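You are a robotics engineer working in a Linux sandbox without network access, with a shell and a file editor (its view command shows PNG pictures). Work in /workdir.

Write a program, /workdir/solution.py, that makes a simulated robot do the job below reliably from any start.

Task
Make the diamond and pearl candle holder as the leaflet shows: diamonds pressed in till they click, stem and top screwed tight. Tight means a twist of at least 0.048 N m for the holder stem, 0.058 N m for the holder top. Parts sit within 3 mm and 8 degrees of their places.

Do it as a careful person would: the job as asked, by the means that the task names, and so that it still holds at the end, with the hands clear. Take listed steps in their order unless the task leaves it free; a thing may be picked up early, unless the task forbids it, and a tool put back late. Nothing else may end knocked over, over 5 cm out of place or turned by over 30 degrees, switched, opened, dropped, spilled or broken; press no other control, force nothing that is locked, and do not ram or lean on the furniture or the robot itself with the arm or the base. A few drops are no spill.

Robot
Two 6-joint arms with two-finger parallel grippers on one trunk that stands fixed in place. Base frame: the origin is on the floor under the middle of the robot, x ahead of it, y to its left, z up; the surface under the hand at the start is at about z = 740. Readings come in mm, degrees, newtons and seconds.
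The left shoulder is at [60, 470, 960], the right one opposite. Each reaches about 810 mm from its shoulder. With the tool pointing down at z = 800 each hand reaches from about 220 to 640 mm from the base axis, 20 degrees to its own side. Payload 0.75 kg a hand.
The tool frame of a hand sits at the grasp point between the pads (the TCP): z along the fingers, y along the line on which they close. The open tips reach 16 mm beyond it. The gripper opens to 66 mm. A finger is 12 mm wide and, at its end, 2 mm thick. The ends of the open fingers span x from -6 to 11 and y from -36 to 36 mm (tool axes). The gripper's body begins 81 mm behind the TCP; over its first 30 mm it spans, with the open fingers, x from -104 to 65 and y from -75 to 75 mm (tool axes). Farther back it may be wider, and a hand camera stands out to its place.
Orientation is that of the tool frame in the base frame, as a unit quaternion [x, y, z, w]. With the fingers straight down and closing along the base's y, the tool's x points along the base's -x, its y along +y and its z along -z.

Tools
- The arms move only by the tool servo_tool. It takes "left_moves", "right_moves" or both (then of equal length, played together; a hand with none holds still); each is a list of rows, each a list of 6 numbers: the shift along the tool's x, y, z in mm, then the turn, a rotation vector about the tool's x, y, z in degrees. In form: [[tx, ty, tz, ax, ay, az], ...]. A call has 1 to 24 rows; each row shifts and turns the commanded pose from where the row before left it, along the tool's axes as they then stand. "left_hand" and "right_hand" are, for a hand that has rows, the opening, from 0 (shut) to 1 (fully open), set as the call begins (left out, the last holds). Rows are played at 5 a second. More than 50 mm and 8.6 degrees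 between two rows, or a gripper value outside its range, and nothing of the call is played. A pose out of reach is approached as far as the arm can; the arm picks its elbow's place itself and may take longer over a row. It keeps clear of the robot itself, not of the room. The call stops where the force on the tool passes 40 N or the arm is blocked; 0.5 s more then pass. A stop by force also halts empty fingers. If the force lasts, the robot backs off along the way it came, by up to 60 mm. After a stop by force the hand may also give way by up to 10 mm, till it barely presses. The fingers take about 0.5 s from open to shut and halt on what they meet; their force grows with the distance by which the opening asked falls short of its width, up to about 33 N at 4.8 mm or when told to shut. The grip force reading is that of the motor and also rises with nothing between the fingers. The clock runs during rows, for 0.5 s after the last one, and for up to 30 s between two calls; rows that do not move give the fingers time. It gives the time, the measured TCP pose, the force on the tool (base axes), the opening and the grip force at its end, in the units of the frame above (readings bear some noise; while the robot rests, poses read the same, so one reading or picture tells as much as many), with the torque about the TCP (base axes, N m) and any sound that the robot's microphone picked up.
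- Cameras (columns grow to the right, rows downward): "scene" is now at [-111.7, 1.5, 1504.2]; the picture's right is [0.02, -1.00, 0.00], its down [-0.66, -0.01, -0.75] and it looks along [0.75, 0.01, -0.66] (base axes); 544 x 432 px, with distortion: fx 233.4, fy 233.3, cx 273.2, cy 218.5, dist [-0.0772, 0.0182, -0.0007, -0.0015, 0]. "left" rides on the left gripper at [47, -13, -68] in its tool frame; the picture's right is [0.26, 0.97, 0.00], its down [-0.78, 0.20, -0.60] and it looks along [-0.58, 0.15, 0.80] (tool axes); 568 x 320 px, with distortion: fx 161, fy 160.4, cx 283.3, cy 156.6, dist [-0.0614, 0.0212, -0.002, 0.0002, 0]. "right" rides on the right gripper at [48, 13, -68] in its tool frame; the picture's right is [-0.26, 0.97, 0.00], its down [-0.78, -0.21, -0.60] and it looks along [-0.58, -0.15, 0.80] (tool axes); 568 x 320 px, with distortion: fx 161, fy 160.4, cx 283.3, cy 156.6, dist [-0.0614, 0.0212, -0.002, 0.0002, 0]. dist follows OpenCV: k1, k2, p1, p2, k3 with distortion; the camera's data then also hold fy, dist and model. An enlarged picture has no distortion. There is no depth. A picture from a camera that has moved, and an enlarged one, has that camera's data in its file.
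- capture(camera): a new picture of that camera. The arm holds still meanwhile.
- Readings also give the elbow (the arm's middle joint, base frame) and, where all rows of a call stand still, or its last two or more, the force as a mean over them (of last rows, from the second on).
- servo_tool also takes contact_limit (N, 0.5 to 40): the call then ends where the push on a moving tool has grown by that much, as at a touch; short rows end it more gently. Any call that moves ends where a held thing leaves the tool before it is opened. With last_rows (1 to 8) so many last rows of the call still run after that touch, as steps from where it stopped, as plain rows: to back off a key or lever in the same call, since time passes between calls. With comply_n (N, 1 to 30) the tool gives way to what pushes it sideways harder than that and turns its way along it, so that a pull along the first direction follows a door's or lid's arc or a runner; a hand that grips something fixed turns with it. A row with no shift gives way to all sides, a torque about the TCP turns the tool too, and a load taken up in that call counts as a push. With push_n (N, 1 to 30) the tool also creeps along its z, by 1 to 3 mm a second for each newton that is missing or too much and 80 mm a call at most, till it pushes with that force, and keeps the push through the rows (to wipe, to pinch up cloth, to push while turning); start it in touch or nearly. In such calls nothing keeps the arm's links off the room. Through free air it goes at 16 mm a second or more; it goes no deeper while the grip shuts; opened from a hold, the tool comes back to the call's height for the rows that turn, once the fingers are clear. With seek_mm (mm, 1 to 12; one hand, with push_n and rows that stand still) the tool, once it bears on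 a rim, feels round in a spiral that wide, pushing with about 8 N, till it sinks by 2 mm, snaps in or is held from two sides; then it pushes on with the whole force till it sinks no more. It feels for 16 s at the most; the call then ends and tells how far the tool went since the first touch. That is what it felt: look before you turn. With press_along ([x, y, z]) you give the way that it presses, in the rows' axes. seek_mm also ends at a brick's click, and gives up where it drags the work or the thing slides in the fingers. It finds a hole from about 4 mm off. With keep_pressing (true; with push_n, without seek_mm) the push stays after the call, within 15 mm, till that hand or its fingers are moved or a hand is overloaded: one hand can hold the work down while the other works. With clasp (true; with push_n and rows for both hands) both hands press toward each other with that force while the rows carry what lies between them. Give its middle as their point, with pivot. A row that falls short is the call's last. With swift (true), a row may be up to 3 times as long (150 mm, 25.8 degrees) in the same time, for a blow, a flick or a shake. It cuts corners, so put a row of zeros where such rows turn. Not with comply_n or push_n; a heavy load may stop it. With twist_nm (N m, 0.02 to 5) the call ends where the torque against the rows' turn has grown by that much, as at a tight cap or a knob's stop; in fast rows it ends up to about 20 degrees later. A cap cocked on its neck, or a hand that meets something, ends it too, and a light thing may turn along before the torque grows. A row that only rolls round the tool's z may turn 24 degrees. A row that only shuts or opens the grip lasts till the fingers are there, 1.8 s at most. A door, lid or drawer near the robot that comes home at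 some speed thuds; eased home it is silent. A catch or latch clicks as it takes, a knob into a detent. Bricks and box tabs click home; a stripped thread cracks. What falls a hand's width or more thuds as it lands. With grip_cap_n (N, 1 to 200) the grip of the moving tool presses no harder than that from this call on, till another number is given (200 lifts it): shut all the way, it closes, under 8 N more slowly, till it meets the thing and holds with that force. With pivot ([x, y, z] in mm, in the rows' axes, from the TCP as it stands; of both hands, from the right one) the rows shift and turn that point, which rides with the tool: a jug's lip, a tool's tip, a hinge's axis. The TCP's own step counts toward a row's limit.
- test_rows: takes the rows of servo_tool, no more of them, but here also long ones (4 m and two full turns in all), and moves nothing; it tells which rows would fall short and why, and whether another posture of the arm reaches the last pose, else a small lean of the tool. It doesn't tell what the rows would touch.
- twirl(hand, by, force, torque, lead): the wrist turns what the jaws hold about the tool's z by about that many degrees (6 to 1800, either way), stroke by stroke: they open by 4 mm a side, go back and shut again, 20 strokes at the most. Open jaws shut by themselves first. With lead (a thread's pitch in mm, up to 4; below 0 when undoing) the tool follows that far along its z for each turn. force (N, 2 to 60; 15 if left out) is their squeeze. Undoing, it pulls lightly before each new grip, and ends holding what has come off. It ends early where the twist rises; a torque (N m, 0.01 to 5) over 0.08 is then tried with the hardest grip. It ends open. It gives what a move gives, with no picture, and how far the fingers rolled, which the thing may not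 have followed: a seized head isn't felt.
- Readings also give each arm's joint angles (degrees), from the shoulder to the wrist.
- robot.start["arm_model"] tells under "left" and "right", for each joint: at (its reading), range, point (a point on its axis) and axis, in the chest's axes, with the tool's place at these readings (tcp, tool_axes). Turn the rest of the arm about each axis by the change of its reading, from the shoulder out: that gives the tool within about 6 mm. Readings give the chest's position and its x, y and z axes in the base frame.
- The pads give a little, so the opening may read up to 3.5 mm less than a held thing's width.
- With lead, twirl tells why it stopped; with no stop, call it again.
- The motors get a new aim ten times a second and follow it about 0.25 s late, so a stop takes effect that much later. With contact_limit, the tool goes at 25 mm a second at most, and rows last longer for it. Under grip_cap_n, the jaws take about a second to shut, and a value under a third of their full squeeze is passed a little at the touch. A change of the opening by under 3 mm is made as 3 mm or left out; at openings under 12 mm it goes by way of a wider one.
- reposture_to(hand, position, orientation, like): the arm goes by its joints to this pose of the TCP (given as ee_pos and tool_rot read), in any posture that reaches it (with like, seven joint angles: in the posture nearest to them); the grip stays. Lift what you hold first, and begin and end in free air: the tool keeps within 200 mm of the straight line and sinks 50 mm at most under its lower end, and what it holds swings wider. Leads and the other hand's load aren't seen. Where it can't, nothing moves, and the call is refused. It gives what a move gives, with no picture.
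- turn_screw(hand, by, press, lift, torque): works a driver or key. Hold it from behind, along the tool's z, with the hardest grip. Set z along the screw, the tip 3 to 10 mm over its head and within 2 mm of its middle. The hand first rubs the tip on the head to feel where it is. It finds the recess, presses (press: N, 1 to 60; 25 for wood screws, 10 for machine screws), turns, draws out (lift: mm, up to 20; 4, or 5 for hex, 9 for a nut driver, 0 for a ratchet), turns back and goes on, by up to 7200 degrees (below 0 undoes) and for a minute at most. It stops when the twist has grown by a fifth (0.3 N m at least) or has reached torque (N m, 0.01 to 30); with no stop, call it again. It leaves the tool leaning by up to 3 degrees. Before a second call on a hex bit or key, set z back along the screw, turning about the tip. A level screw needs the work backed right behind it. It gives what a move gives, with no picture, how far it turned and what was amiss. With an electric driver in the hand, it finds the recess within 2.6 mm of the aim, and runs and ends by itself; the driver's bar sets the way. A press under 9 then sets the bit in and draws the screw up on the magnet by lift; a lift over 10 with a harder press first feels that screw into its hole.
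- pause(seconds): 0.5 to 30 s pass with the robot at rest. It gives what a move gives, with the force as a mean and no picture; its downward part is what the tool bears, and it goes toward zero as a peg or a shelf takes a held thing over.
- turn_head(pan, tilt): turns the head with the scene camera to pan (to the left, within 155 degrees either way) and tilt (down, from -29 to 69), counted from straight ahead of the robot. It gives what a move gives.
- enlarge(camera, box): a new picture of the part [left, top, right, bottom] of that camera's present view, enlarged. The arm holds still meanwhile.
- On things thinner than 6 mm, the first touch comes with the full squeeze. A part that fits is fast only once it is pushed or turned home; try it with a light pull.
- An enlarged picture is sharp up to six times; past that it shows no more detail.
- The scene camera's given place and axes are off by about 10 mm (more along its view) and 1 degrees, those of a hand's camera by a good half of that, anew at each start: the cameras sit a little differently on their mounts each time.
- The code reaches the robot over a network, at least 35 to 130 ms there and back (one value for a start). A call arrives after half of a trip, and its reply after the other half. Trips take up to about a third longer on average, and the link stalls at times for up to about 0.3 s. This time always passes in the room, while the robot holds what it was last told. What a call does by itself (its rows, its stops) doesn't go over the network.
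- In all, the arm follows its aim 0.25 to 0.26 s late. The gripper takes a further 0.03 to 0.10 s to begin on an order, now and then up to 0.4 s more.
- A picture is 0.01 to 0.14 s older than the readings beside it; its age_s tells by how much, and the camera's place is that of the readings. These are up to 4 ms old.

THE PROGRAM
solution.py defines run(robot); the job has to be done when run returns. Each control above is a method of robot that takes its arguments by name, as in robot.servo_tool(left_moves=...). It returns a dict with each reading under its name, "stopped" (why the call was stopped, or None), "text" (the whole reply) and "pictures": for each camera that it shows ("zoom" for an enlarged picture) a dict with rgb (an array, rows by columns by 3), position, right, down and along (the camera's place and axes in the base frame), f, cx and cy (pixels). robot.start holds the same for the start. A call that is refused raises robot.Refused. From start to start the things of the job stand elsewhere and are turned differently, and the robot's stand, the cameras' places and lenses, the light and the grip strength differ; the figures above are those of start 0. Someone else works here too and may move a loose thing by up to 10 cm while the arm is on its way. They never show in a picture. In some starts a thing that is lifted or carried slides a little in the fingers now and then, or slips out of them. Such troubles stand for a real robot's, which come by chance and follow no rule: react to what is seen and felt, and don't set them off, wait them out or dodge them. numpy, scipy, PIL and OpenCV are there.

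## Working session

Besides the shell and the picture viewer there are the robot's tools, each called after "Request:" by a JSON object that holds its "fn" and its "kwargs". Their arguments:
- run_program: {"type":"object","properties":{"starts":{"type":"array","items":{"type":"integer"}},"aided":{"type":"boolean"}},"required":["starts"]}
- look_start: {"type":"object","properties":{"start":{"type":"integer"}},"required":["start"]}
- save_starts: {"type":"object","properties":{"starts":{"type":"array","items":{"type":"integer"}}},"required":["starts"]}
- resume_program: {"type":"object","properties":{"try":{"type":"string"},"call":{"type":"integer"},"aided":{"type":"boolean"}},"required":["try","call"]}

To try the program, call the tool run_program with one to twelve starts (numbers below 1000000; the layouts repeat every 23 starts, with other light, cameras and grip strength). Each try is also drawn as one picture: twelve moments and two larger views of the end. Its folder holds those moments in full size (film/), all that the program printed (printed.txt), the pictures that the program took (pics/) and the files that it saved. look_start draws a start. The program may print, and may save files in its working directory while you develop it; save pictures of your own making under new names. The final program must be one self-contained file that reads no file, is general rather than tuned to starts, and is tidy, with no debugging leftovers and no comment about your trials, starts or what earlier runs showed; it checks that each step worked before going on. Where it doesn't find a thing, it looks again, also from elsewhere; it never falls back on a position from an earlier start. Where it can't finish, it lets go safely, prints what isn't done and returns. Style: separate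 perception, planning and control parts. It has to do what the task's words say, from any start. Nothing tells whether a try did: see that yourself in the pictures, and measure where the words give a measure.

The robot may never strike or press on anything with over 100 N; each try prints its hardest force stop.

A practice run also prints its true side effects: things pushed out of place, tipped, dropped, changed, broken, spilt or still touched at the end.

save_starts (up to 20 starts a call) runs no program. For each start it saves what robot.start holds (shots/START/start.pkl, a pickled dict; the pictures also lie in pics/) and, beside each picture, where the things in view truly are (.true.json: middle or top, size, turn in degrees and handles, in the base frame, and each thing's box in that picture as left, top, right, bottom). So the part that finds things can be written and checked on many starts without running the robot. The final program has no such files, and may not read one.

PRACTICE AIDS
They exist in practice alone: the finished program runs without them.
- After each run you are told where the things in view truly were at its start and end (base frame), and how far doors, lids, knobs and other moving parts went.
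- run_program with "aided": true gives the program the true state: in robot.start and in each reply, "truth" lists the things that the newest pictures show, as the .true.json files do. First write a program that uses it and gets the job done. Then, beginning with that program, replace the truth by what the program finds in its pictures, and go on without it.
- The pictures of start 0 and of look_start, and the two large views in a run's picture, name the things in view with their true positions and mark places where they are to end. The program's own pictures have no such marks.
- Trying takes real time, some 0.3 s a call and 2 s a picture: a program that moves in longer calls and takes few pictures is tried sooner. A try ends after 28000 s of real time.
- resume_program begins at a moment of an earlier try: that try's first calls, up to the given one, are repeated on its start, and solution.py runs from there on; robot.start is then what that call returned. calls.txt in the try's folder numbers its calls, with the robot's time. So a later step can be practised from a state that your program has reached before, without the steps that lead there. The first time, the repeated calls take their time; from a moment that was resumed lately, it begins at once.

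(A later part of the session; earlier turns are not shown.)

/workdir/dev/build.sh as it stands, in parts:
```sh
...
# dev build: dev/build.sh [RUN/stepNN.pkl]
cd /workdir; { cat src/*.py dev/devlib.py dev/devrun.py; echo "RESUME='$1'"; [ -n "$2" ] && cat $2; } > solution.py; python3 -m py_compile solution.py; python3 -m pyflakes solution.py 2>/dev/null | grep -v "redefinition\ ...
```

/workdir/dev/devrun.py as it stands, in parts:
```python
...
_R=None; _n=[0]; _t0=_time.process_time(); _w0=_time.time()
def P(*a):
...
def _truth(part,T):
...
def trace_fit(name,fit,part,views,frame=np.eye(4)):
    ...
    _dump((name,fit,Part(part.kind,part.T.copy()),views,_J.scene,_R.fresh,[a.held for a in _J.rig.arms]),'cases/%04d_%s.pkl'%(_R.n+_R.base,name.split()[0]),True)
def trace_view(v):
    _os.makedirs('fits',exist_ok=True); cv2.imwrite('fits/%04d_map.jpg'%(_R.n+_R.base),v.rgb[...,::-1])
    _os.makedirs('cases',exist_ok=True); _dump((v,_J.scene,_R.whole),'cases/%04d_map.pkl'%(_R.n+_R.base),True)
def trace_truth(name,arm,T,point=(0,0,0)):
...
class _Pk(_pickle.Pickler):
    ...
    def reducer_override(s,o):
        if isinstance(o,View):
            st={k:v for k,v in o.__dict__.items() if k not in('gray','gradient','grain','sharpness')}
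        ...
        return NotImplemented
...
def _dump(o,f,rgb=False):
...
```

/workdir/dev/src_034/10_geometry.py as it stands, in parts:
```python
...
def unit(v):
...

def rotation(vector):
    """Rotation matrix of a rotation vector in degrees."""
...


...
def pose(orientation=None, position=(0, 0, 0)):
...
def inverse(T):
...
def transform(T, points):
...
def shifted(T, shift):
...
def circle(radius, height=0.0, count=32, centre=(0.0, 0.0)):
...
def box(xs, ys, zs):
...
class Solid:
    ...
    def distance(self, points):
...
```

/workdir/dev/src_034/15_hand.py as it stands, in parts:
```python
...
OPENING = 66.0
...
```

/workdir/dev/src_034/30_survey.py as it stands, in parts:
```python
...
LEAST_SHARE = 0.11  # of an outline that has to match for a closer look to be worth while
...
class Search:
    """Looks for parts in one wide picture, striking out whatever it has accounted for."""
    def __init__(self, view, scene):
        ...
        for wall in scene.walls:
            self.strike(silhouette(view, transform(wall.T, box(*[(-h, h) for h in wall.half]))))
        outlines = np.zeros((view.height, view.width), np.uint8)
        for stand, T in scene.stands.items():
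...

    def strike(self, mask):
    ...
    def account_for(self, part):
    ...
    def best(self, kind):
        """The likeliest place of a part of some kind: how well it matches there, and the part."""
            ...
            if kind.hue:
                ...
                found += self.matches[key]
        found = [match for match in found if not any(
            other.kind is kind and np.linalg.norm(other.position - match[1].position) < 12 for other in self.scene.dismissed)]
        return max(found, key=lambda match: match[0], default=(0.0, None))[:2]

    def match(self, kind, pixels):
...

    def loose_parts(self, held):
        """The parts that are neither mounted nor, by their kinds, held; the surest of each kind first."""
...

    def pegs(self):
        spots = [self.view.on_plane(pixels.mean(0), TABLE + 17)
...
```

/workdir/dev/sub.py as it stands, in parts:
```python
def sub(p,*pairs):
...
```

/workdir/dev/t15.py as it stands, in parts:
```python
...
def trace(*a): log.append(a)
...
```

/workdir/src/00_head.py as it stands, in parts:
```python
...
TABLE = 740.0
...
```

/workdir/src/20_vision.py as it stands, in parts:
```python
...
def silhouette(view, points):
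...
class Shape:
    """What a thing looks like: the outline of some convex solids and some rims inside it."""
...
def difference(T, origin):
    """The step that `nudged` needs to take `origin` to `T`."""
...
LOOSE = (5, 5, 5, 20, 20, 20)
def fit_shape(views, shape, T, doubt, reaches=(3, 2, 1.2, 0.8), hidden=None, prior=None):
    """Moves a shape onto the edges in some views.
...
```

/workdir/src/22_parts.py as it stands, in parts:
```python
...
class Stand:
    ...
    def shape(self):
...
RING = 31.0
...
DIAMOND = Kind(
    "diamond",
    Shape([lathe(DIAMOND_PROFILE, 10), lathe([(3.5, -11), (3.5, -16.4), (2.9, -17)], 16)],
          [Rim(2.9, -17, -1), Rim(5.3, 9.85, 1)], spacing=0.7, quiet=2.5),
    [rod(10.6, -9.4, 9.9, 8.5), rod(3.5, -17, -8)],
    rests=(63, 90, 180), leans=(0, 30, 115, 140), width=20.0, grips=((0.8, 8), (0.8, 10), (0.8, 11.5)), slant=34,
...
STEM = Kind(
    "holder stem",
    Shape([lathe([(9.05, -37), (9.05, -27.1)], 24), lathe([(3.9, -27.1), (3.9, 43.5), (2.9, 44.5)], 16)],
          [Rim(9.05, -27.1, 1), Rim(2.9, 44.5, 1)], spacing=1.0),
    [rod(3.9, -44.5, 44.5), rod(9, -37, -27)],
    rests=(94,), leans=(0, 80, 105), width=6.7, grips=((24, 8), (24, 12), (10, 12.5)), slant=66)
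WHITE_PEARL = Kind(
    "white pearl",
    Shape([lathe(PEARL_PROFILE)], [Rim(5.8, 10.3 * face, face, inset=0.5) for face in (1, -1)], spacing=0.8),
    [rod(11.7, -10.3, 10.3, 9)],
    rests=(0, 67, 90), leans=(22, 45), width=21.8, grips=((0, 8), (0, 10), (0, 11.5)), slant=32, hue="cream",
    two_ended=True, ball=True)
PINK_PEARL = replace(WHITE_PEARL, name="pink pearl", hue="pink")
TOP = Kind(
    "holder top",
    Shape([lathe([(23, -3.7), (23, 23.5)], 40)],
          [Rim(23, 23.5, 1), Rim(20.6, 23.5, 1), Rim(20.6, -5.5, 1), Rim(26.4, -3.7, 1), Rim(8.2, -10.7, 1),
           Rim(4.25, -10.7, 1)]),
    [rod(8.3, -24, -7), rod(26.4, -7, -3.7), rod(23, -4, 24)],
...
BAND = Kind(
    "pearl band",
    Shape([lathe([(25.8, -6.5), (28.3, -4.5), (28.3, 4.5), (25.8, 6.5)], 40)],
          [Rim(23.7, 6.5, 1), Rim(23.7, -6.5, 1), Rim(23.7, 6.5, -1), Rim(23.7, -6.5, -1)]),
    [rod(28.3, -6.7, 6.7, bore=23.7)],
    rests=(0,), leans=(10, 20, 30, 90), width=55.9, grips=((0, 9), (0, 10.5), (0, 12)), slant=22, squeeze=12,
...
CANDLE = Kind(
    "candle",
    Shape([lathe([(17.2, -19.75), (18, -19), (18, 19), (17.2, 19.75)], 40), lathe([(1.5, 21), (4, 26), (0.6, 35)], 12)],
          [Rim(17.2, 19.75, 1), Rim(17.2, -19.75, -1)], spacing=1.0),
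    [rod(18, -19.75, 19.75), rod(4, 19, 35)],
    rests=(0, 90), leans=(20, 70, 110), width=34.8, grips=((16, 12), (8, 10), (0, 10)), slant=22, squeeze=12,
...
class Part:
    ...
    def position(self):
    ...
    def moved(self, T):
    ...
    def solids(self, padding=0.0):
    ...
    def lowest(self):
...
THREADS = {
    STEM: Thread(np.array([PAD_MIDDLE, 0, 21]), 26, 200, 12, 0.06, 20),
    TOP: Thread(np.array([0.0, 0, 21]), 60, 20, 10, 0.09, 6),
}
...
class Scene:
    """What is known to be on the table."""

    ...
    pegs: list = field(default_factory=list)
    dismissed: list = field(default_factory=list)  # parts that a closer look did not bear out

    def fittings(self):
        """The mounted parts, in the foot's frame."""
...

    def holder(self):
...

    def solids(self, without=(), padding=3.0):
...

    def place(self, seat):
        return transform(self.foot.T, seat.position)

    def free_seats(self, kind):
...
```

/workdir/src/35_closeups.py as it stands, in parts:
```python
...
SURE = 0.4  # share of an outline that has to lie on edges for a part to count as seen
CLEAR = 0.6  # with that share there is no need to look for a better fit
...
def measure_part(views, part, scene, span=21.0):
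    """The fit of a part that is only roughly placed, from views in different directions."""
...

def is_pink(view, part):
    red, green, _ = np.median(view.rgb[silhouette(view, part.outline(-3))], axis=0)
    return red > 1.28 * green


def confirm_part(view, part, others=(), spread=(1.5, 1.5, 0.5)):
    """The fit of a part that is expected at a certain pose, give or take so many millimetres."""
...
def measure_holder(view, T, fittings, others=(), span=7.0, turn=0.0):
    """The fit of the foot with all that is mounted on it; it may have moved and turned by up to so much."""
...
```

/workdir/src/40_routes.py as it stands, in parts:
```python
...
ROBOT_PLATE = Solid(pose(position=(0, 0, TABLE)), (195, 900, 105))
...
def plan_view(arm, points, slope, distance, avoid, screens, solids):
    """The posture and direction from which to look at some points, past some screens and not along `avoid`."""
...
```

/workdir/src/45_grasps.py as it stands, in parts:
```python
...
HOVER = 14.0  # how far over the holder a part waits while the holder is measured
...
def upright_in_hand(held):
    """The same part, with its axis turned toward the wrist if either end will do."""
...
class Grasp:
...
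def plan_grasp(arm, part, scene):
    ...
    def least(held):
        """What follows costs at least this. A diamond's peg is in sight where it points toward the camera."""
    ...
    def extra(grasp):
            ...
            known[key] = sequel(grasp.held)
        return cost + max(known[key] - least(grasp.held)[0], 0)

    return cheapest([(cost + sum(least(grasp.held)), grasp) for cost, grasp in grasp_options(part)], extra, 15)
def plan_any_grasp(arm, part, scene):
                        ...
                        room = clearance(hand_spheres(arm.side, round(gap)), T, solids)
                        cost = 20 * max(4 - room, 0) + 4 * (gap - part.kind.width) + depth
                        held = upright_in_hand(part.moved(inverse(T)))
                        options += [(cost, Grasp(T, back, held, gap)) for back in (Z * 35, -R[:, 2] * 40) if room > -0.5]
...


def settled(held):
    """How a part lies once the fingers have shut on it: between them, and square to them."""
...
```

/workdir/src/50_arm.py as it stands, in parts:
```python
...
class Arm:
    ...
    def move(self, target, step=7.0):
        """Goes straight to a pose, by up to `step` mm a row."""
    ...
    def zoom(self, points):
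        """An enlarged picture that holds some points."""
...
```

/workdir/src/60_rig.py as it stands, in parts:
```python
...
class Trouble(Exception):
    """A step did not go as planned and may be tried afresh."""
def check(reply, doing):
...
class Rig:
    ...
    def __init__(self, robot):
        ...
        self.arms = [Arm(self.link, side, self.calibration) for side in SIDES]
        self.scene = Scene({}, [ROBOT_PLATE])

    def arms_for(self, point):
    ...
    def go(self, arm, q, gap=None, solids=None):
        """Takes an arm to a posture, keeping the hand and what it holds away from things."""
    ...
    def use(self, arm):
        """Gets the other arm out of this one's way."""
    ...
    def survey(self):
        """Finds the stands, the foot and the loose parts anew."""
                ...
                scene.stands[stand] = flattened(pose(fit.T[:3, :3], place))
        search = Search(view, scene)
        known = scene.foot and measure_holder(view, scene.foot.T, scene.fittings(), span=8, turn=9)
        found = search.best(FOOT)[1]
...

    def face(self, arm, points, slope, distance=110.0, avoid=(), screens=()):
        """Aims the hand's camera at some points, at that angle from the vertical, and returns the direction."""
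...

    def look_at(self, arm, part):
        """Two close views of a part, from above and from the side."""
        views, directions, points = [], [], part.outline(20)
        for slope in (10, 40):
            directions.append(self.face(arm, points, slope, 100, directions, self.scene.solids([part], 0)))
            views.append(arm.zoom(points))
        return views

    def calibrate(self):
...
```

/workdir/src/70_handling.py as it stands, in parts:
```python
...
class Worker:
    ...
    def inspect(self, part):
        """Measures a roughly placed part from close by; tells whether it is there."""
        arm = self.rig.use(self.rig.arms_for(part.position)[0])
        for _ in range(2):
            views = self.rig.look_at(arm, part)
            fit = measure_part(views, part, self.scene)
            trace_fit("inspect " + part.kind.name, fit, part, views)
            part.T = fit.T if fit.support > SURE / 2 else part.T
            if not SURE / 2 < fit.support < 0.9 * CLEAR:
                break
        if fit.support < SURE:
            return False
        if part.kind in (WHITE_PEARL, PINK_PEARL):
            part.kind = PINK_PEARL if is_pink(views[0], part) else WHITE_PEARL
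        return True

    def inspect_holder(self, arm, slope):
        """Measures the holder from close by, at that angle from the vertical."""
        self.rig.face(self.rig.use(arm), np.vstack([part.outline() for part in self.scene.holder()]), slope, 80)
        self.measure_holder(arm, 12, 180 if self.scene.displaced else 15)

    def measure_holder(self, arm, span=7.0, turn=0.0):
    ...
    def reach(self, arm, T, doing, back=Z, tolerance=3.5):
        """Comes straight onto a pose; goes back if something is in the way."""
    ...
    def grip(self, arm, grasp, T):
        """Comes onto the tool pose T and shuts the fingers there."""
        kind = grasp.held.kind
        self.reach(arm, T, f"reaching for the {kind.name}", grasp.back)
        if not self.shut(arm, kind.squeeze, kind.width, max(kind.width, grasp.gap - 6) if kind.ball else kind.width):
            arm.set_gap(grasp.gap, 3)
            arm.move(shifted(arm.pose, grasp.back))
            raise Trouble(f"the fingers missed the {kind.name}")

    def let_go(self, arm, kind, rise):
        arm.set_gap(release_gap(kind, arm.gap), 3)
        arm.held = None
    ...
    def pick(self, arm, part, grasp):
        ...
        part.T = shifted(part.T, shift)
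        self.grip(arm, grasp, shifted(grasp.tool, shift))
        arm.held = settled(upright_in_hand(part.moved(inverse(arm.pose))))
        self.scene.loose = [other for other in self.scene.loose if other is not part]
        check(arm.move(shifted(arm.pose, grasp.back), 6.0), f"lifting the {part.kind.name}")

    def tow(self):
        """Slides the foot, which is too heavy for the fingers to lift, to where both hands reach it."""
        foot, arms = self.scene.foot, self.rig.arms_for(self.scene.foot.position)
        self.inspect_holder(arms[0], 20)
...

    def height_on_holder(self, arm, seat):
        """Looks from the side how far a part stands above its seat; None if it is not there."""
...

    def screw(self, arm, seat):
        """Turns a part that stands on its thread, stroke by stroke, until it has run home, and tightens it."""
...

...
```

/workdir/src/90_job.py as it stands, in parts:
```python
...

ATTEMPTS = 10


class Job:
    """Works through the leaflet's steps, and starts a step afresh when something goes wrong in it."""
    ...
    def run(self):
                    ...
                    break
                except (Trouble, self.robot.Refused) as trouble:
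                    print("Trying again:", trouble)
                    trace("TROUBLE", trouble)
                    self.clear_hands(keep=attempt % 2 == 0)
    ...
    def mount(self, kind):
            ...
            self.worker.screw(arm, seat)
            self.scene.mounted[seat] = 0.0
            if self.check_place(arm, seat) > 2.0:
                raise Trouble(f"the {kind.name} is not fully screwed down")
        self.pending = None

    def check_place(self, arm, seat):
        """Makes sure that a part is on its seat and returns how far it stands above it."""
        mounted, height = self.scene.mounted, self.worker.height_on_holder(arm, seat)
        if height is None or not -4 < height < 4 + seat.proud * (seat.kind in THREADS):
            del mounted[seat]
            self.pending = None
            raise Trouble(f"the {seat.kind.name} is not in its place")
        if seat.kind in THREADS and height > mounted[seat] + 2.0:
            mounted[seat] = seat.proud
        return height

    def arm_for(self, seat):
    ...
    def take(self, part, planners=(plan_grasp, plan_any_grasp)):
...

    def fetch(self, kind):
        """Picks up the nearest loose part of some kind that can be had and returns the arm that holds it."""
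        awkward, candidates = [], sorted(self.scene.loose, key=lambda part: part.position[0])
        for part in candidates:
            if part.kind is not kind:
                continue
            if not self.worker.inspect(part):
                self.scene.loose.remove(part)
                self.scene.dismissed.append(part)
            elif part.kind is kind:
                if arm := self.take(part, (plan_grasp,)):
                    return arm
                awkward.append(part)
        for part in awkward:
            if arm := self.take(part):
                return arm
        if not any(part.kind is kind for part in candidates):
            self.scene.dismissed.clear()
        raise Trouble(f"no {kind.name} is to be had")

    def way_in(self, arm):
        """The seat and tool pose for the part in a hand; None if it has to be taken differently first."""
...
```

```bash
cd /workdir; cat > /tmp/e.py <<'E'
exec(open('dev/sub.py').read())
sub('src/22_parts.py','''    dismissed: list = field(default_factory=list)  # parts that a closer look did not bear out
''','''    dismissed: list = field(default_factory=list)  # parts that a closer look did not bear out
    misses: list = field(default_factory=list)  # tool poses of grasps that have failed
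''','''    def place(self, seat):''','''    def ruled_out(self, part):
        return (any(other.kind is part.kind and distance(other.position, part.position) < 12 for other in self.dismissed)
                or sum(distance(T[:3, 3], part.position) < 30 for T in self.misses) > 2)

    def misses_like(self, T):
        steps = [difference(T, other) for other in self.misses]
        return sum(np.linalg.norm(step[:3]) < 25 and np.linalg.norm(step[3:]) < 15 for step in steps)

    def place(self, seat):''')
sub('src/10_geometry.py','''def rotation(vector):''','''def distance(a, b):
    return float(np.linalg.norm(a - b))


def rotation(vector):''')
sub('src/30_survey.py','''            self.strike(silhouette(view, transform(wall.T, box(*[(-h, h) for h in wall.half]))))
''','''            points = transform(wall.T, box(*[np.linspace(-h, h, 21) for h in wall.half]))
            if len(ahead := points[unit(points - view.eye) @ view.T[:3, 2] > 0.35]):
                self.strike(silhouette(view, ahead))
''','''        found = [match for match in found if not any(
            other.kind is kind and np.linalg.norm(other.position - match[1].position) < 12 for other in self.scene.dismissed)]
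''','''        found = [match for match in found if not self.scene.ruled_out(match[1])]
''')
s=open('src/30_survey.py').read()
a=s.index('    def loose_parts('); b=s.index('    def pegs(')
s=s[:a]+'''    def candidates(self, kind, most, least=LEAST_SHARE):
        """Up to so many likely parts of some kind, the likeliest first."""
        for _ in range(most):
            share, part = self.best(kind)
            trace("  found", kind.name, round(share, 2), part and part.position)
            if share < least:
                break
            self.account_for(part)
            yield part

    def loose_parts(self, held):
        """The parts that are neither mounted nor, by their kinds, held."""
        for part in self.scene.holder():
            self.account_for(part)
        return [part for kind in (CANDLE, PINK_PEARL, BAND, TOP, STEM, WHITE_PEARL, DIAMOND)
                for part in self.candidates(kind, len(self.scene.free_seats(kind)) - held.count(kind))]

'''+s[b:]
open('src/30_survey.py','w').write(s)
sub('src/45_grasps.py','''        return cost + max(known[key] - least(grasp.held)[0], 0)
''','''        return cost + max(known[key] - least(grasp.held)[0], 0) + 80 * scene.misses_like(grasp.tool)
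''','''                        cost = 20 * max(4 - room, 0) + 4 * (gap - part.kind.width) + depth
''','''                        cost = 20 * max(4 - room, 0) + 4 * (gap - part.kind.width) + depth + 80 * scene.misses_like(T)
''')
sub('src/60_rig.py','''        self.scene = Scene({}, [ROBOT_PLATE])
''','''        self.scene, self.search = Scene({}, [ROBOT_PLATE]), None
''','''        search = Search(view, scene)
''','''        search = self.search = Search(view, scene)
''','''    def look_at(self, arm, part):
        """Two close views of a part, from above and from the side."""
        views, directions, points = [], [], part.outline(20)
        for slope in (10, 40):
            directions.append(self.face(arm, points, slope, 100, directions, self.scene.solids([part], 0)))
            views.append(arm.zoom(points))
        return views
''','''    def look_at(self, points, screens=()):
        """Two close views of some points, from above and from the side."""
        arm, views, directions = self.use(self.arms_for(points.mean(0))[0]), [], []
        for slope in (10, 40):
            directions.append(self.face(arm, points, slope, 100, directions, screens))
            views.append(arm.zoom(points))
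        return views

    def search_holder(self, kind):
        """Looks for a part that has come to lie on the holder, where the head's camera cannot tell it."""
        scene = self.scene
        places = [scene.place(seat) + Z * min(seat.entry, 15) for seat in scene.free_seats(kind)[:1]]
        places += list(transform(scene.foot.T, circle(RING, 27, 6)))
        views = self.look_at(np.vstack([Part(kind, pose(position=place)).outline(12) for place in places]))
        fit = max((measure_part(views, Part(kind, pose(position=place)), scene) for place in places),
                  key=lambda fit: fit.merit)
        part = Part(kind, fit.T)
        trace_fit("onholder " + kind.name, fit, part, views)
        if fit.support > 1.15 * SURE and not scene.ruled_out(part):
            yield part

    def sweep(self, kind):
        """Looks over the whole table with the hands' cameras and yields whatever may be a part of some kind."""
        scene, spots = self.scene, box(range(270, 760, 120), range(-540, 541, 120), (TABLE + 10,))
        for spot in sorted(spots, key=lambda spot: distance(spot, scene.foot.position) + 90 * (spot[1] < 0)):
            arm, tile = self.use(self.arms_for(spot)[0]), spot + circle(85, 0, 12)
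            if way := plan_view(arm, tile, 0, 170, (), [s for part in scene.holder() for s in part.solids()], scene.solids()):
                self.go(arm, way[0], OPENING)
                search = Search(arm.zoom(tile), scene)
                trace_view(search.view)
                for part in scene.holder() + [part for part in scene.loose if part.kind is not kind]:
                    search.account_for(part)
                yield from search.candidates(kind, 1, 1.5 * LEAST_SHARE)
''')
sub('src/70_handling.py','''        arm = self.rig.use(self.rig.arms_for(part.position)[0])
        for _ in range(2):
            views = self.rig.look_at(arm, part)
            fit = measure_part(views, part, self.scene)
            trace_fit("inspect " + part.kind.name, fit, part, views)
            part.T = fit.T if fit.support > SURE / 2 else part.T
            if not SURE / 2 < fit.support < 0.9 * CLEAR:
                break
        if fit.support < SURE:
            return False
        if part.kind in (WHITE_PEARL, PINK_PEARL):
            part.kind = PINK_PEARL if is_pink(views[0], part) else WHITE_PEARL
        return True

    def inspect_holder(self, arm, slope):
        """Measures the holder from close by, at that angle from the vertical."""
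        self.rig.face(self.rig.use(arm), np.vstack([part.outline() for part in self.scene.holder()]), slope, 80)
        self.measure_holder(arm, 12, 180 if self.scene.displaced else 15)
''','''        sure, support = SURE if part.kind is DIAMOND else 1.2 * SURE, 0.0
        for _ in range(2):
            views = self.rig.look_at(part.outline(20), self.scene.solids([part], 0))
            fit = measure_part(views, part, self.scene)
            trace_fit("inspect " + part.kind.name, fit, part, views)
            if fit.support > max(support, SURE / 2):
                support, part.T = fit.support, fit.T
                part.kind = recognise(views, part)
            if not SURE / 2 < support < sure + 0.12:
                break
        return support > sure

    def inspect_holder(self, arm, slope, avoid=()):
        """Measures the holder from close by, at that angle from the vertical; returns the direction of view."""
        outline = np.vstack([part.outline() for part in self.scene.holder()])
        direction = self.rig.face(self.rig.use(arm), outline, slope, 80, avoid)
        self.measure_holder(arm, 12, 180 if self.scene.displaced else 15)
        return direction
''','''        self.grip(arm, grasp, shifted(grasp.tool, shift))
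        arm.held = settled(upright_in_hand(part.moved(inverse(arm.pose))))
        self.scene.loose = [other for other in self.scene.loose if other is not part]
        check(arm.move(shifted(arm.pose, grasp.back), 6.0), f"lifting the {part.kind.name}")
''','''        self.grip(arm, grasp, shifted(grasp.tool, shift))
        arm.held = settled(upright_in_hand(part.moved(inverse(arm.pose))))
        self.scene.loose = [other for other in self.scene.loose if other is not part]
        lift = grasp.back
        if distance(part.position[:2], self.scene.foot.position[:2]) < 15:
            lift = Z * (max(other.outline()[:, 2].max() for other in self.scene.holder()) - part.lowest() + HOVER)
        check(arm.move(shifted(arm.pose, lift), 6.0), f"lifting the {part.kind.name}")
''','''        kind = grasp.held.kind
        self.reach(arm, T, f"reaching for the {kind.name}", grasp.back)
''','''        kind = grasp.held.kind
        self.scene.misses.append(T)
        self.reach(arm, T, f"reaching for the {kind.name}", grasp.back)
''','''            raise Trouble(f"the fingers missed the {kind.name}")

    def let_go''','''            raise Trouble(f"the fingers missed the {kind.name}")
        self.scene.misses.pop()

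    def let_go''')
s=open('src/70_handling.py').read()
a=s.index('    def height_on_holder('); b=s.index('    def screw(')
s=s[:a]+'''    def height_on_holder(self, arm, seat, most):
        """Looks, if need be from several sides, for a part up to so far above its seat; its height or None."""
        directions = []
        for slope in (50, 35, 55):
            directions.append(self.inspect_holder(arm, slope, directions))
            parts = self.scene.holder()
            expected = parts.pop(1 + list(self.scene.mounted).index(seat))
            view = arm.zoom(expected.outline(8))
            fit = confirm_part(view, expected, parts, (0.6, 0.6, 3.0))
            trace_fit("  sits", fit, expected, [view])
            height = fit.T[2, 3] - self.scene.place(seat)[2]
            if fit.support > 1.1 * SURE and fit.count > 60 and -2.5 < height < most:
                return height
        return None

'''+s[b:]
open('src/70_handling.py','w').write(s)
sub('src/35_closeups.py','''def is_pink(view, part):
    red, green, _ = np.median(view.rgb[silhouette(view, part.outline(-3))], axis=0)
    return red > 1.28 * green
''','''def recognise(views, part):
    """The kind of a part that has been fitted; the small round ones may be taken for each other."""
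    if part.kind is DIAMOND:
        pearl = fit_shape(views, Shape(WHITE_PEARL.shape.solids), pose(position=part.position), LOOSE, (2, 1.3, 0.8, 0.55))
        trace("  as pearl", round(pearl.support, 2))
        if pearl.support < 0.75:
            return DIAMOND
    elif not part.kind.ball:
        return part.kind
    red, green, _ = np.median(views[0].rgb[silhouette(views[0], part.outline(-3))], axis=0)
    return PINK_PEARL if red > 1.28 * green else WHITE_PEARL
''')
s=open('src/90_job.py').read()
a=s.index('    def fetch('); b=s.index('    def way_in(')
s=s[:a]+'''    def fetch(self, kind):
        """Picks up a loose part of some kind, wherever one can be had, and returns the arm that holds it."""
        scene, rig = self.scene, self.rig
        surveyed = sorted((part for part in scene.loose if part.kind is kind), key=lambda part: part.position[0])
        for source in (surveyed, rig.search.candidates(kind, 2), rig.search_holder(kind), rig.sweep(kind)):
            awkward = []
            for part in source:
                if not self.worker.inspect(part):
                    scene.loose = [other for other in scene.loose if other is not part]
                    scene.dismissed.append(part)
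                elif part.kind is kind:
                    if arm := self.take(part, (plan_grasp,)):
                        return arm
                    awkward.append(part)
            for part in awkward:
                if arm := self.take(part):
                    return arm
        scene.dismissed, scene.misses = [], []
        raise Trouble(f"no {kind.name} is to be had")

'''+s[b:]
open('src/90_job.py','w').write(s)
sub('src/90_job.py','''            self.scene.mounted[seat] = 0.0
            if self.check_place(arm, seat) > 2.0:
                raise Trouble(f"the {kind.name} is not fully screwed down")
''','''            self.scene.mounted[seat] = 0.0
            if self.worker.height_on_holder(arm, seat, 2.0) is None:
                self.scene.mounted[seat] = seat.proud
                raise Trouble(f"the {kind.name} is not fully screwed down")
''','''        """Makes sure that a part is on its seat and returns how far it stands above it."""
        mounted, height = self.scene.mounted, self.worker.height_on_holder(arm, seat)
        if height is None or not -4 < height < 4 + seat.proud * (seat.kind in THREADS):
            del mounted[seat]
            self.pending = None
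            raise Trouble(f"the {seat.kind.name} is not in its place")
        if seat.kind in THREADS and height > mounted[seat] + 2.0:
            mounted[seat] = seat.proud
        return height
''','''        """Makes sure that a part is on its seat."""
        mounted, loose_fit = self.scene.mounted, seat.kind in THREADS or seat.kind is DIAMOND
        height = self.worker.height_on_holder(arm, seat, 2.8 + seat.proud * loose_fit)
        if height is None:
            del mounted[seat]
            self.pending = None
            raise Trouble(f"the {seat.kind.name} is not in its place")
        if seat.kind in THREADS and abs(height - mounted[seat]) > 2.0:
            mounted[seat] = float(np.clip(height, 0, seat.proud))
''','''ATTEMPTS = 10
''','''ATTEMPTS = 12
FAILURES = (Trouble, ArithmeticError, LookupError, ValueError, cv2.error)
''','''                except (Trouble, self.robot.Refused) as trouble:
                    print("Trying again:", trouble)
                    trace("TROUBLE", trouble)''','''                except (*FAILURES, self.robot.Refused) as trouble:
                    print("Trying again:", trouble)
                    trace_trouble(trouble)''','''            except (Trouble, self.robot.Refused) as trouble:
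                print("While clearing the hands:", trouble)
                trace("TROUBLE 2", trouble)''','''            except (*FAILURES, self.robot.Refused) as trouble:
                print("While clearing the hands:", trouble)
                trace_trouble(trouble)''')
s=open('dev/devrun.py').read()
s=s.replace("def trace_view(v):","def trace_trouble(t): P('TROUBLE',t,'' if isinstance(t,Trouble) else _tb.format_exc())\ndef trace_view(v):")
s=s.replace("_dump((v,_J.scene,_R.whole),","_dump((v,_J.scene,_R.whole if v.camera=='scene' else _R.fresh),")
s=s.replace("        if isinstance(o,View):","        if isinstance(o,Search): return (type(None),())\n        if isinstance(o,View):")
open('dev/devrun.py','w').write(s)
E
python3 /tmp/e.py; grep -n "distance" src/*.py | grep -v "\.distance(\|finger_distance\|def distance" | cut -c1-150; dev/build.sh
```

```text
src/15_hand.py:24:    """Approximate signed distance of points from the nearer finger."""
src/20_vision.py:239:    """For each contour point the distance in pixels to the likeliest edge, and a weight for it.
src/20_vision.py:257:    distance = offsets[k] + step * np.clip(0.5 * (a - c) / np.minimum(a - 2 * b + c, -1e-6), -1, 1)
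src/20_vision.py:258:    return distance, saturate(b) * outermost[i, k] * (merit[i, k] > 0)
src/20_vision.py:291:    and three distances, in base axes. `reaches` are the search distances, in mm, of the successive rounds.
src/22_parts.py:238:        return (any(other.kind is part.kind and distance(other.position, part.position) < 12 for other in self.dismissed)
src/22_parts.py:239:                or sum(distance(T[:3, 3], part.position) < 30 for T in self.misses) > 2)
src/40_routes.py:63:    """The shortest of a few routes that keeps its distance, or failing that the safest of them."""
src/40_routes.py:93:def viewpoints(arm, point, distance, solids, cost, room=14.0, lines=SIGHT_LINES):
src/40_routes.py:94:    """Postures that have a point at that distance from the hand's camera, with the directions of view.
src/40_routes.py:100:        aim = (eye + line * distance) * [1, 0, 1]
src/40_routes.py:112:def plan_view(arm, points, slope, distance, avoid, screens, solids):
src/40_routes.py:115:    distance += np.linalg.norm(points - middle, axis=1).max() * 0.8
src/40_routes.py:129:        ways = islice(viewpoints(arm, middle, distance + farther, solids, cost), 60)
src/60_rig.py:87:    def face(self, arm, points, slope, distance=110.0, avoid=(), screens=()):
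src/60_rig.py:89:        way = plan_view(arm, points, slope, distance, avoid, screens, self.scene.solids())
src/60_rig.py:119:        for spot in sorted(spots, key=lambda spot: distance(spot, scene.foot.position) + 90 * (spot[1] < 0)):
src/60_rig.py:186:        options = [q for distance in (280, 200) for q, direction in viewpoints(
src/60_rig.py:187:            arm, self.calibration.landmark(mark)[:3, 3], distance, solids, lambda q, _: effort(q, arm.read_joints),
src/70_handling.py:105:        if distance(part.position[:2], self.scene.foot.position[:2]) < 15:
```

```bash
cd /workdir; python3 - <<'E'
exec(open('dev/sub.py').read())
sub('src/10_geometry.py','''def distance(a, b):
    return float(np.linalg.norm(a - b))


''','')
sub('src/22_parts.py','and distance(other','and math.dist(other','sum(distance(T','sum(math.dist(T')
sub('src/60_rig.py','spot: distance(spot','spot: math.dist(spot')
sub('src/70_handling.py','if distance(part','if math.dist(part')
E
cat > dev/x36.py <<'E'
_mount=Job.mount
def _m(self,kind):
    if not getattr(self,'swept',0) and _os.getcwd()[-1] in '47':
        self.swept=1; self.rig.survey(); P('SWEEP')
        for p in self.rig.sweep(DIAMOND): P('swept',p.position,_truth(p,p.T))
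    _mount(self,kind)
Job.mount=_m
E
dev/build.sh "" dev/x36.py
```

```text
(no output)
```

Request:
{"fn": "run_program", "kwargs": {"starts": [4,5,6,7,8,9,10,11], "aided": true}}

```text
start 4: the program ran to its end; ended at 1821 s after 965 calls; force stops 0; side effects: none; picture: runs/036_start4/film.png
truly, at the start (base frame, mm): holder foot middle [574.0, -21.0, 749.0], turned -48.0 degrees; large white pearl middle [536.0, -212.0, 762.0], turned -114.0 degrees; large pink pearl middle [501.0, -381.0, 751.0], turned -54.0 degrees; large white pearl middle [565.0, -319.0, 762.0], turned 3.0 degrees; pearl band middle [640.0, -384.0, 747.0], turned 135.0 degrees; votive candle middle [598.0, -241.0, 779.0], turned -41.0 degrees; large diamond middle [588.0, 277.0, 750.0], turned 6.0 degrees; large diamond middle [515.0, 170.0, 761.0], turned -90.0 degrees; large diamond middle [515.0, 118.0, 761.0], turned -90.0 degrees; large diamond middle [559.0, 334.0, 750.0], turned 111.0 degrees; large diamond middle [475.0, 126.0, 754.0], turned -168.0 degrees; large diamond middle [639.0, 27.0, 750.0], turned 83.0 degrees; holder stem middle [625.0, 170.0, 793.0], turned -90.0 degrees; holder top middle [623.0, -164.0, 776.0], turned -59.0 degrees; diamond stand middle [570.0, 170.0, 747.0], turned -90.0 degrees
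truly, at the end (base frame, mm): holder foot middle [352.0, -4.0, 749.0], turned -41.0 degrees; large white pearl middle [352.0, -4.0, 778.0], turned -124.0 degrees; large pink pearl middle [352.0, -4.0, 799.0], turned -68.0 degrees; large white pearl middle [352.0, -4.0, 820.0], turned 172.0 degrees; pearl band middle [352.0, -3.0, 857.0], turned -2.0 degrees; votive candle middle [352.0, -5.0, 878.0], turned -21.0 degrees; large diamond middle [323.0, -14.0, 763.0], turned 79.0 degrees; large diamond middle [375.0, -24.0, 763.0], turned -114.0 degrees; large diamond middle [346.0, -34.0, 763.0], turned -34.0 degrees; large diamond middle [381.0, 6.0, 763.0], turned 76.0 degrees; large diamond middle [329.0, 17.0, 763.0], turned 37.0 degrees; large diamond middle [358.0, 26.0, 763.0], turned 126.0 degrees; holder stem middle [352.0, -4.0, 794.0], turned -141.0 degrees; holder top middle [352.0, -4.0, 854.0], turned 31.0 degrees; pearl stand middle [589.0, -254.0, 750.0], turned -91.0 degrees

start 5: the program ran to its end; ended at 1417 s after 864 calls; force stops 0; side effects: none; picture: runs/036_start5/film.png
truly, at the start (base frame, mm): holder foot middle [527.0, 37.0, 749.0], turned -88.0 degrees; large white pearl middle [514.0, -54.0, 751.0], turned 177.0 degrees; large pink pearl middle [395.0, -278.0, 750.0], turned 127.0 degrees; large white pearl middle [452.0, -327.0, 750.0], turned 86.0 degrees; pearl band middle [537.0, -269.0, 759.0], turned -150.0 degrees; votive candle middle [590.0, -192.0, 779.0], turned 135.0 degrees; large diamond middle [497.0, 352.0, 750.0], turned -9.0 degrees; large diamond middle [465.0, 220.0, 761.0], turned -90.0 degrees; large diamond middle [333.0, 171.0, 750.0], turned 5.0 degrees; large diamond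 middle [574.0, 340.0, 750.0], turned 53.0 degrees; large diamond middle [515.0, 220.0, 761.0], turned -90.0 degrees; large diamond middle [515.0, 168.0, 761.0], turned -90.0 degrees; holder stem middle [575.0, 220.0, 793.0], turned -90.0 degrees; holder top middle [569.0, -104.0, 776.0], turned -46.0 degrees; pearl stand middle [535.0, -200.0, 750.0], turned -90.0 degrees; diamond stand middle [520.0, 220.0, 747.0], turned -90.0 degrees
truly, at the end (base frame, mm): holder foot middle [350.0, 7.0, 749.0], turned -95.0 degrees; large white pearl middle [350.0, 7.0, 820.0], turned 12.0 degrees; large pink pearl middle [349.0, 7.0, 799.0], turned 75.0 degrees; large white pearl middle [350.0, 6.0, 778.0], turned -21.0 degrees; pearl band middle [350.0, 7.0, 857.0], turned 108.0 degrees; votive candle middle [349.0, 7.0, 878.0], turned 160.0 degrees; large diamond middle [378.0, 20.0, 763.0], turned 61.0 degrees; large diamond middle [347.0, -24.0, 763.0], turned -61.0 degrees; large diamond middle [375.0, -11.0, 763.0], turned 77.0 degrees; large diamond middle [324.0, 25.0, 763.0], turned 25.0 degrees; large diamond middle [321.0, -6.0, 763.0], turned -113.0 degrees; large diamond middle [352.0, 38.0, 763.0], turned -119.0 degrees; holder stem middle [350.0, 7.0, 794.0], turned -129.0 degrees; holder top middle [350.0, 7.0, 854.0], turned 6.0 degrees; diamond stand middle [521.0, 221.0, 747.0], turned -90.0 degrees; pearl stand middle [535.0, -200.0, 750.0], turned -90.0 degrees
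Trying again: the diamond does not go into its place
Trying again: the holder is no longer where it was

start 6: the program ran to its end; ended at 1383 s after 823 calls; force stops 0; side effects: none; picture: runs/036_start6/film.png
truly, at the start (base frame, mm): holder foot middle [466.0, -73.0, 749.0], turned 36.0 degrees; large white pearl middle [546.0, -278.0, 762.0], turned 90.0 degrees; large pink pearl middle [501.0, -348.0, 762.0], turned 177.0 degrees; large white pearl middle [463.0, -314.0, 762.0], turned 79.0 degrees; pearl band middle [448.0, -452.0, 747.0], turned 158.0 degrees; votive candle middle [523.0, -426.0, 767.0], turned 3.0 degrees; large diamond middle [467.0, 271.0, 750.0], turned -50.0 degrees; large diamond middle [486.0, 17.0, 753.0], turned -74.0 degrees; large diamond middle [609.0, 30.0, 750.0], turned 32.0 degrees; large diamond middle [515.0, 305.0, 750.0], turned 99.0 degrees; large diamond middle [515.0, 120.0, 761.0], turned -90.0 degrees; large diamond middle [590.0, -118.0, 750.0], turned -101.0 degrees; holder stem middle [575.0, 120.0, 793.0], turned -90.0 degrees; holder top middle [575.0, -222.0, 776.0], turned -179.0 degrees; diamond stand middle [520.0, 120.0, 747.0], turned -90.0 degrees
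truly, at the end (base frame, mm): holder foot middle [339.0, -2.0, 749.0], turned 46.0 degrees; large white pearl middle [339.0, -3.0, 820.0], turned 95.0 degrees; large pink pearl middle [339.0, -2.0, 799.0], turned -172.0 degrees; large white pearl middle [339.0, -2.0, 778.0], turned 117.0 degrees; pearl band middle [340.0, -3.0, 857.0], turned -51.0 degrees; votive candle middle [340.0, -3.0, 878.0], turned 72.0 degrees; large diamond middle [347.0, -32.0, 763.0], turned 96.0 degrees; large diamond middle [317.0, -25.0, 763.0], turned -25.0 degrees; large diamond middle [309.0, 5.0, 763.0], turned 12.0 degrees; large diamond middle [369.0, -10.0, 763.0], turned 71.0 degrees; large diamond middle [361.0, 20.0, 763.0], turned -111.0 degrees; large diamond middle [331.0, 27.0, 763.0], turned -156.0 degrees; holder stem middle [339.0, -2.0, 794.0], turned -133.0 degrees; holder top middle [339.0, -2.0, 854.0], turned -103.0 degrees; pearl stand middle [535.0, -300.0, 750.0], turned -90.0 degrees
Trying again: reaching for the holder top: something is in the way

start 7: the program ran to its end; ended at 1649 s after 983 calls; force stops 0; side effects: none; picture: runs/036_start7/film.png
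truly, at the start (base frame, mm): holder foot middle [504.0, -50.0, 749.0], turned -90.0 degrees; large white pearl middle [465.0, -158.0, 762.0], turned 127.0 degrees; large pink pearl middle [520.0, -259.0, 762.0], turned 60.0 degrees; large white pearl middle [452.0, -254.0, 762.0], turned 163.0 degrees; pearl band middle [604.0, -348.0, 759.0], turned -104.0 degrees; votive candle middle [454.0, -396.0, 758.0], turned -179.0 degrees; large diamond middle [438.0, 306.0, 750.0], turned 150.0 degrees; large diamond middle [410.0, 149.0, 753.0], turned -149.0 degrees; large diamond middle [465.0, 118.0, 761.0], turned -90.0 degrees; large diamond middle [486.0, 312.0, 750.0], turned 67.0 degrees; large diamond middle [515.0, 170.0, 761.0], turned -90.0 degrees; large diamond middle [543.0, 47.0, 750.0], turned 117.0 degrees; holder stem middle [575.0, 170.0, 793.0], turned -90.0 degrees; holder top middle [535.0, -154.0, 776.0], turned 155.0 degrees; diamond stand middle [520.0, 170.0, 747.0], turned -90.0 degrees; pearl stand middle [535.0, -250.0, 750.0], turned -90.0 degrees
truly, at the end (base frame, mm): holder foot middle [354.0, -7.0, 749.0], turned -74.0 degrees; large white pearl middle [366.0, -202.0, 750.0], turned 174.0 degrees; large pink pearl middle [520.0, -259.0, 762.0], turned 60.0 degrees; large white pearl middle [464.0, -282.0, 762.0], turned 164.0 degrees; pearl band middle [604.0, -348.0, 759.0], turned -104.0 degrees; votive candle middle [454.0, -396.0, 758.0], turned -179.0 degrees; large diamond middle [384.0, -15.0, 763.0], turned 78.0 degrees; large diamond middle [362.0, -37.0, 763.0], turned 111.0 degrees; large diamond middle [332.0, -29.0, 763.0], turned -70.0 degrees; large diamond middle [375.0, 15.0, 763.0], turned 58.0 degrees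; large diamond middle [324.0, 0.0, 763.0], turned -152.0 degrees; large diamond middle [345.0, 23.0, 763.0], turned -159.0 degrees; holder stem middle [354.0, -7.0, 794.0], turned -120.0 degrees; holder top middle [535.0, -154.0, 776.0], turned 155.0 degrees; pearl stand middle [535.0, -250.0, 750.0], turned -90.0 degrees; diamond stand middle [520.0, 170.0, 747.0], turned -90.0 degrees
Trying again: the holder is no longer where it was
Trying again: the holder is no longer where it was
Trying again: the holder is no longer where it was
Trying again: the holder is no longer where it was
Trying again: the holder is no longer where it was
Trying again: the holder is no longer where it was
Trying again: the holder is no longer where it was
Trying again: the holder is no longer where it was
Trying again: the holder is no longer where it was
Trying again: the holder is no longer where it was
Trying again: the holder is no longer where it was
Trying again: the holder is no longer where it was
Trying again: the holder is no longer where it was
Trying again: the holder is no longer where it was
Not done: white pearl, pink pearl, white pearl, holder top, pearl band, candle

start 8: the program ran to its end; ended at 1635 s after 914 calls; force stops 0; side effects: none; picture: runs/036_start8/film.png
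truly, at the start (base frame, mm): holder foot middle [512.0, -13.0, 749.0], turned 90.0 degrees; large white pearl middle [647.0, -191.0, 750.0], turned -86.0 degrees; large pink pearl middle [508.0, -303.0, 762.0], turned -15.0 degrees; large white pearl middle [600.0, -383.0, 750.0], turned 141.0 degrees; pearl band middle [443.0, -361.0, 754.0], turned -73.0 degrees; votive candle middle [516.0, -408.0, 767.0], turned 157.0 degrees; large diamond middle [602.0, 287.0, 750.0], turned -83.0 degrees; large diamond middle [406.0, 227.0, 749.0], turned 176.0 degrees; large diamond middle [613.0, 157.0, 753.0], turned -30.0 degrees; large diamond middle [494.0, 314.0, 750.0], turned -156.0 degrees; large diamond middle [454.0, 67.0, 753.0], turned -92.0 degrees; large diamond middle [595.0, 40.0, 750.0], turned 103.0 degrees; holder stem middle [575.0, 170.0, 793.0], turned -90.0 degrees; holder top middle [570.0, -152.0, 776.0], turned -44.0 degrees; diamond stand middle [520.0, 170.0, 747.0], turned -90.0 degrees; pearl stand middle [535.0, -250.0, 750.0], turned -90.0 degrees
truly, at the end (base frame, mm): holder foot middle [347.0, -7.0, 749.0], turned 98.0 degrees; large pink pearl middle [346.0, -7.0, 799.0], turned 11.0 degrees; large white pearl middle [346.0, -7.0, 778.0], turned -155.0 degrees; pearl band middle [347.0, -7.0, 857.0], turned 35.0 degrees; votive candle middle [346.0, -6.0, 878.0], turned 170.0 degrees; large diamond middle [322.0, -26.0, 763.0], turned 177.0 degrees; large diamond middle [351.0, -37.0, 763.0], turned -36.0 degrees; large diamond middle [318.0, 5.0, 763.0], turned 53.0 degrees; large diamond middle [375.0, -18.0, 763.0], turned 68.0 degrees; large diamond middle [342.0, 24.0, 763.0], turned 18.0 degrees; large diamond middle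 [371.0, 12.0, 763.0], turned 96.0 degrees; holder stem middle [347.0, -7.0, 794.0], turned -126.0 degrees; holder top middle [347.0, -7.0, 854.0], turned 18.0 degrees; pearl stand middle [535.0, -250.0, 750.0], turned -90.0 degrees; diamond stand middle [520.0, 171.0, 747.0], turned -90.0 degrees

start 9: the program ran to its end; ended at 6314 s after 3187 calls; force stops 0; side effects: none; picture: runs/036_start9/film.png
truly, at the start (base frame, mm): holder foot middle [498.0, 15.0, 749.0], turned -37.0 degrees; large white pearl middle [515.0, -171.0, 762.0], turned -21.0 degrees; large pink pearl middle [556.0, -317.0, 750.0], turned 121.0 degrees; large white pearl middle [636.0, -324.0, 750.0], turned 148.0 degrees; pearl band middle [486.0, -239.0, 759.0], turned -37.0 degrees; votive candle middle [579.0, -250.0, 779.0], turned 14.0 degrees; large diamond middle [592.0, 359.0, 750.0], turned 15.0 degrees; large diamond middle [442.0, 143.0, 749.0], turned -92.0 degrees; large diamond middle [515.0, 168.0, 761.0], turned -90.0 degrees; large diamond middle [506.0, 367.0, 750.0], turned -178.0 degrees; large diamond middle [565.0, 220.0, 761.0], turned -90.0 degrees; large diamond middle [643.0, -41.0, 750.0], turned -110.0 degrees; holder stem middle [625.0, 220.0, 793.0], turned -90.0 degrees; holder top middle [634.0, 31.0, 764.0], turned 93.0 degrees; diamond stand middle [570.0, 220.0, 747.0], turned -90.0 degrees
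truly, at the end (base frame, mm): holder foot middle [340.0, -4.0, 749.0], turned -58.0 degrees; large white pearl middle [340.0, -4.0, 778.0], turned -9.0 degrees; large pink pearl middle [340.0, -4.0, 799.0], turned 171.0 degrees; large white pearl middle [340.0, -3.0, 820.0], turned -158.0 degrees; pearl band middle [486.0, -239.0, 759.0], turned -37.0 degrees; votive candle middle [579.0, -250.0, 779.0], turned 14.0 degrees; large diamond middle [354.0, 24.0, 763.0], turned 75.0 degrees; large diamond middle [356.0, -30.0, 763.0], turned -105.0 degrees; large diamond middle [325.0, -31.0, 763.0], turned -146.0 degrees; large diamond middle [371.0, -3.0, 763.0], turned 70.0 degrees; large diamond middle [309.0, -5.0, 763.0], turned -130.0 degrees; large diamond middle [324.0, 23.0, 763.0], turned -112.0 degrees; holder stem middle [340.0, -4.0, 794.0], turned -145.0 degrees; holder top middle [679.0, 56.0, 763.0], turned 100.0 degrees; diamond stand middle [570.0, 220.0, 747.0], turned -90.0 degrees
Trying again: the holder is no longer where it was
Trying again: no holder top is to be had
Trying again: no holder top is to be had
Trying again: no holder top is to be had
Trying again: no holder top is to be had
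Trying again: no holder top is to be had
Trying again: no holder top is to be had
Trying again: no holder top is to be had
Trying again: no holder top is to be had
Trying again: no holder top is to be had
Trying again: no holder top is to be had
Trying again: no holder top is to be had
Trying again: no holder top is to be had
Not done: holder top, pearl band, candle

start 10: the program ran to its end; ended at 1543 s after 880 calls; force stops 0; side effects: none; picture: runs/036_start10/film.png
truly, at the start (base frame, mm): holder foot middle [462.0, 63.0, 749.0], turned 98.0 degrees; large white pearl middle [500.0, -108.0, 762.0], turned 15.0 degrees; large pink pearl middle [482.0, -305.0, 750.0], turned -65.0 degrees; large white pearl middle [534.0, -307.0, 750.0], turned -13.0 degrees; pearl band middle [427.0, -160.0, 758.0], turned -29.0 degrees; votive candle middle [594.0, -232.0, 779.0], turned 118.0 degrees; large diamond middle [514.0, 414.0, 750.0], turned 104.0 degrees; large diamond middle [412.0, 186.0, 750.0], turned -42.0 degrees; large diamond middle [657.0, 241.0, 750.0], turned -65.0 degrees; large diamond middle [612.0, 380.0, 750.0], turned -24.0 degrees; large diamond middle [425.0, 353.0, 749.0], turned 123.0 degrees; large diamond middle [565.0, 143.0, 750.0], turned -9.0 degrees; holder stem middle [575.0, 270.0, 793.0], turned -90.0 degrees; holder top middle [573.0, -36.0, 764.0], turned -15.0 degrees; diamond stand middle [520.0, 270.0, 747.0], turned -90.0 degrees; pearl stand middle [531.0, -154.0, 750.0], turned -93.0 degrees
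truly, at the end (base frame, mm): holder foot middle [338.0, -9.0, 749.0], turned 70.0 degrees; large white pearl middle [338.0, -9.0, 778.0], turned 38.0 degrees; large pink pearl middle [338.0, -8.0, 799.0], turned -2.0 degrees; large white pearl middle [338.0, -8.0, 820.0], turned -76.0 degrees; pearl band middle [338.0, -9.0, 857.0], turned -53.0 degrees; votive candle middle [340.0, -9.0, 878.0], turned 164.0 degrees; large diamond middle [369.0, -3.0, 763.0], turned 90.0 degrees; large diamond middle [358.0, -32.0, 763.0], turned 77.0 degrees; large diamond middle [318.0, 15.0, 763.0], turned 77.0 degrees; large diamond middle [349.0, 20.0, 763.0], turned 102.0 degrees; large diamond middle [327.0, -38.0, 763.0], turned -176.0 degrees; large diamond middle [308.0, -14.0, 763.0], turned 81.0 degrees; holder stem middle [338.0, -9.0, 794.0], turned 91.0 degrees; holder top middle [338.0, -9.0, 854.0], turned -126.0 degrees; diamond stand middle [525.0, 267.0, 747.0], turned -91.0 degrees
Trying again: the holder is no longer where it was
Trying again: the holder is no longer where it was

start 11: the program ran to its end; ended at 3561 s after 1817 calls; force stops 1, the hardest at 40 N; side effects: none; picture: runs/036_start11/film.png
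truly, at the start (base frame, mm): holder foot middle [463.0, 159.0, 749.0], turned 106.0 degrees; large white pearl middle [451.0, -18.0, 762.0], turned -54.0 degrees; large pink pearl middle [469.0, -225.0, 750.0], turned 172.0 degrees; large white pearl middle [525.0, -195.0, 762.0], turned 36.0 degrees; pearl band middle [436.0, -143.0, 759.0], turned -28.0 degrees; votive candle middle [605.0, -226.0, 767.0], turned 61.0 degrees; large diamond middle [326.0, 367.0, 750.0], turned 24.0 degrees; large diamond middle [412.0, 329.0, 753.0], turned 180.0 degrees; large diamond middle [465.0, 268.0, 761.0], turned -90.0 degrees; large diamond middle [504.0, 436.0, 750.0], turned 53.0 degrees; large diamond middle [515.0, 320.0, 761.0], turned -90.0 degrees; large diamond middle [515.0, 268.0, 761.0], turned -90.0 degrees; holder stem middle [575.0, 320.0, 793.0], turned -90.0 degrees; holder top middle [552.0, 25.0, 763.0], turned -148.0 degrees; diamond stand middle [520.0, 320.0, 747.0], turned -90.0 degrees
truly, at the end (base frame, mm): holder foot middle [341.0, 9.0, 749.0], turned 92.0 degrees; large white pearl middle [455.0, -14.0, 762.0], turned -53.0 degrees; large pink pearl middle [469.0, -225.0, 750.0], turned 172.0 degrees; large white pearl middle [532.0, -190.0, 762.0], turned 37.0 degrees; pearl band middle [442.0, -140.0, 759.0], turned -28.0 degrees; votive candle middle [605.0, -226.0, 767.0], turned 61.0 degrees; large diamond middle [343.0, -22.0, 763.0], turned 61.0 degrees; large diamond middle [369.0, -5.0, 763.0], turned 147.0 degrees; large diamond middle [315.0, -7.0, 763.0], turned 175.0 degrees; large diamond middle [368.0, 26.0, 763.0], turned 53.0 degrees; large diamond middle [314.0, 24.0, 763.0], turned 111.0 degrees; large diamond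 middle [340.0, 40.0, 763.0], turned -150.0 degrees; holder stem middle [341.0, 9.0, 794.0], turned -142.0 degrees; holder top middle [553.0, 28.0, 763.0], turned -147.0 degrees; diamond stand middle [520.0, 320.0, 747.0], turned -90.0 degrees
Trying again: reaching for the white pearl: something is in the way
Trying again: reaching for the white pearl: something is in the way
Trying again: reaching for the white pearl: something is in the way
Trying again: moving the right arm: stopped in row 18 (right hand): the arm was blocked (hand on something outside); the commanded pose is now the measured one
Trying again: moving the right arm: stopped in row 18 (right hand): the arm was blocked (hand on something outside); the commanded pose is now the measured one
Trying again: moving the right arm: stopped in row 18 (right hand): the arm was blocked (hand on something outside); the commanded pose is now the measured one
Trying again: moving the right arm: stopped in row 18 (right hand): the arm was blocked (hand on something outside); the commanded pose is now the measured one
Trying again: moving the right arm: stopped in row 18 (right hand): the arm was blocked (hand on something outside); the commanded pose is now the measured one
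Trying again: moving the right arm: stopped in row 18 (right hand): the arm was blocked (hand on something outside); the commanded pose is now the measured one
Trying again: moving the right arm: stopped in row 18 (right hand): the arm was blocked; the commanded pose is now the measured one
Trying again: moving the right arm: stopped in row 18 (right hand): the force on the tool passed its limit at 40 N (the readings are from after the stop); the commanded pose is now the measured one
Trying again: moving the right arm: stopped in row 18 (right hand): the arm was blocked (hand on something outside); the commanded pose is now the measured one
Not done: white pearl, pink pearl, white pearl, holder top, pearl band, candle
```

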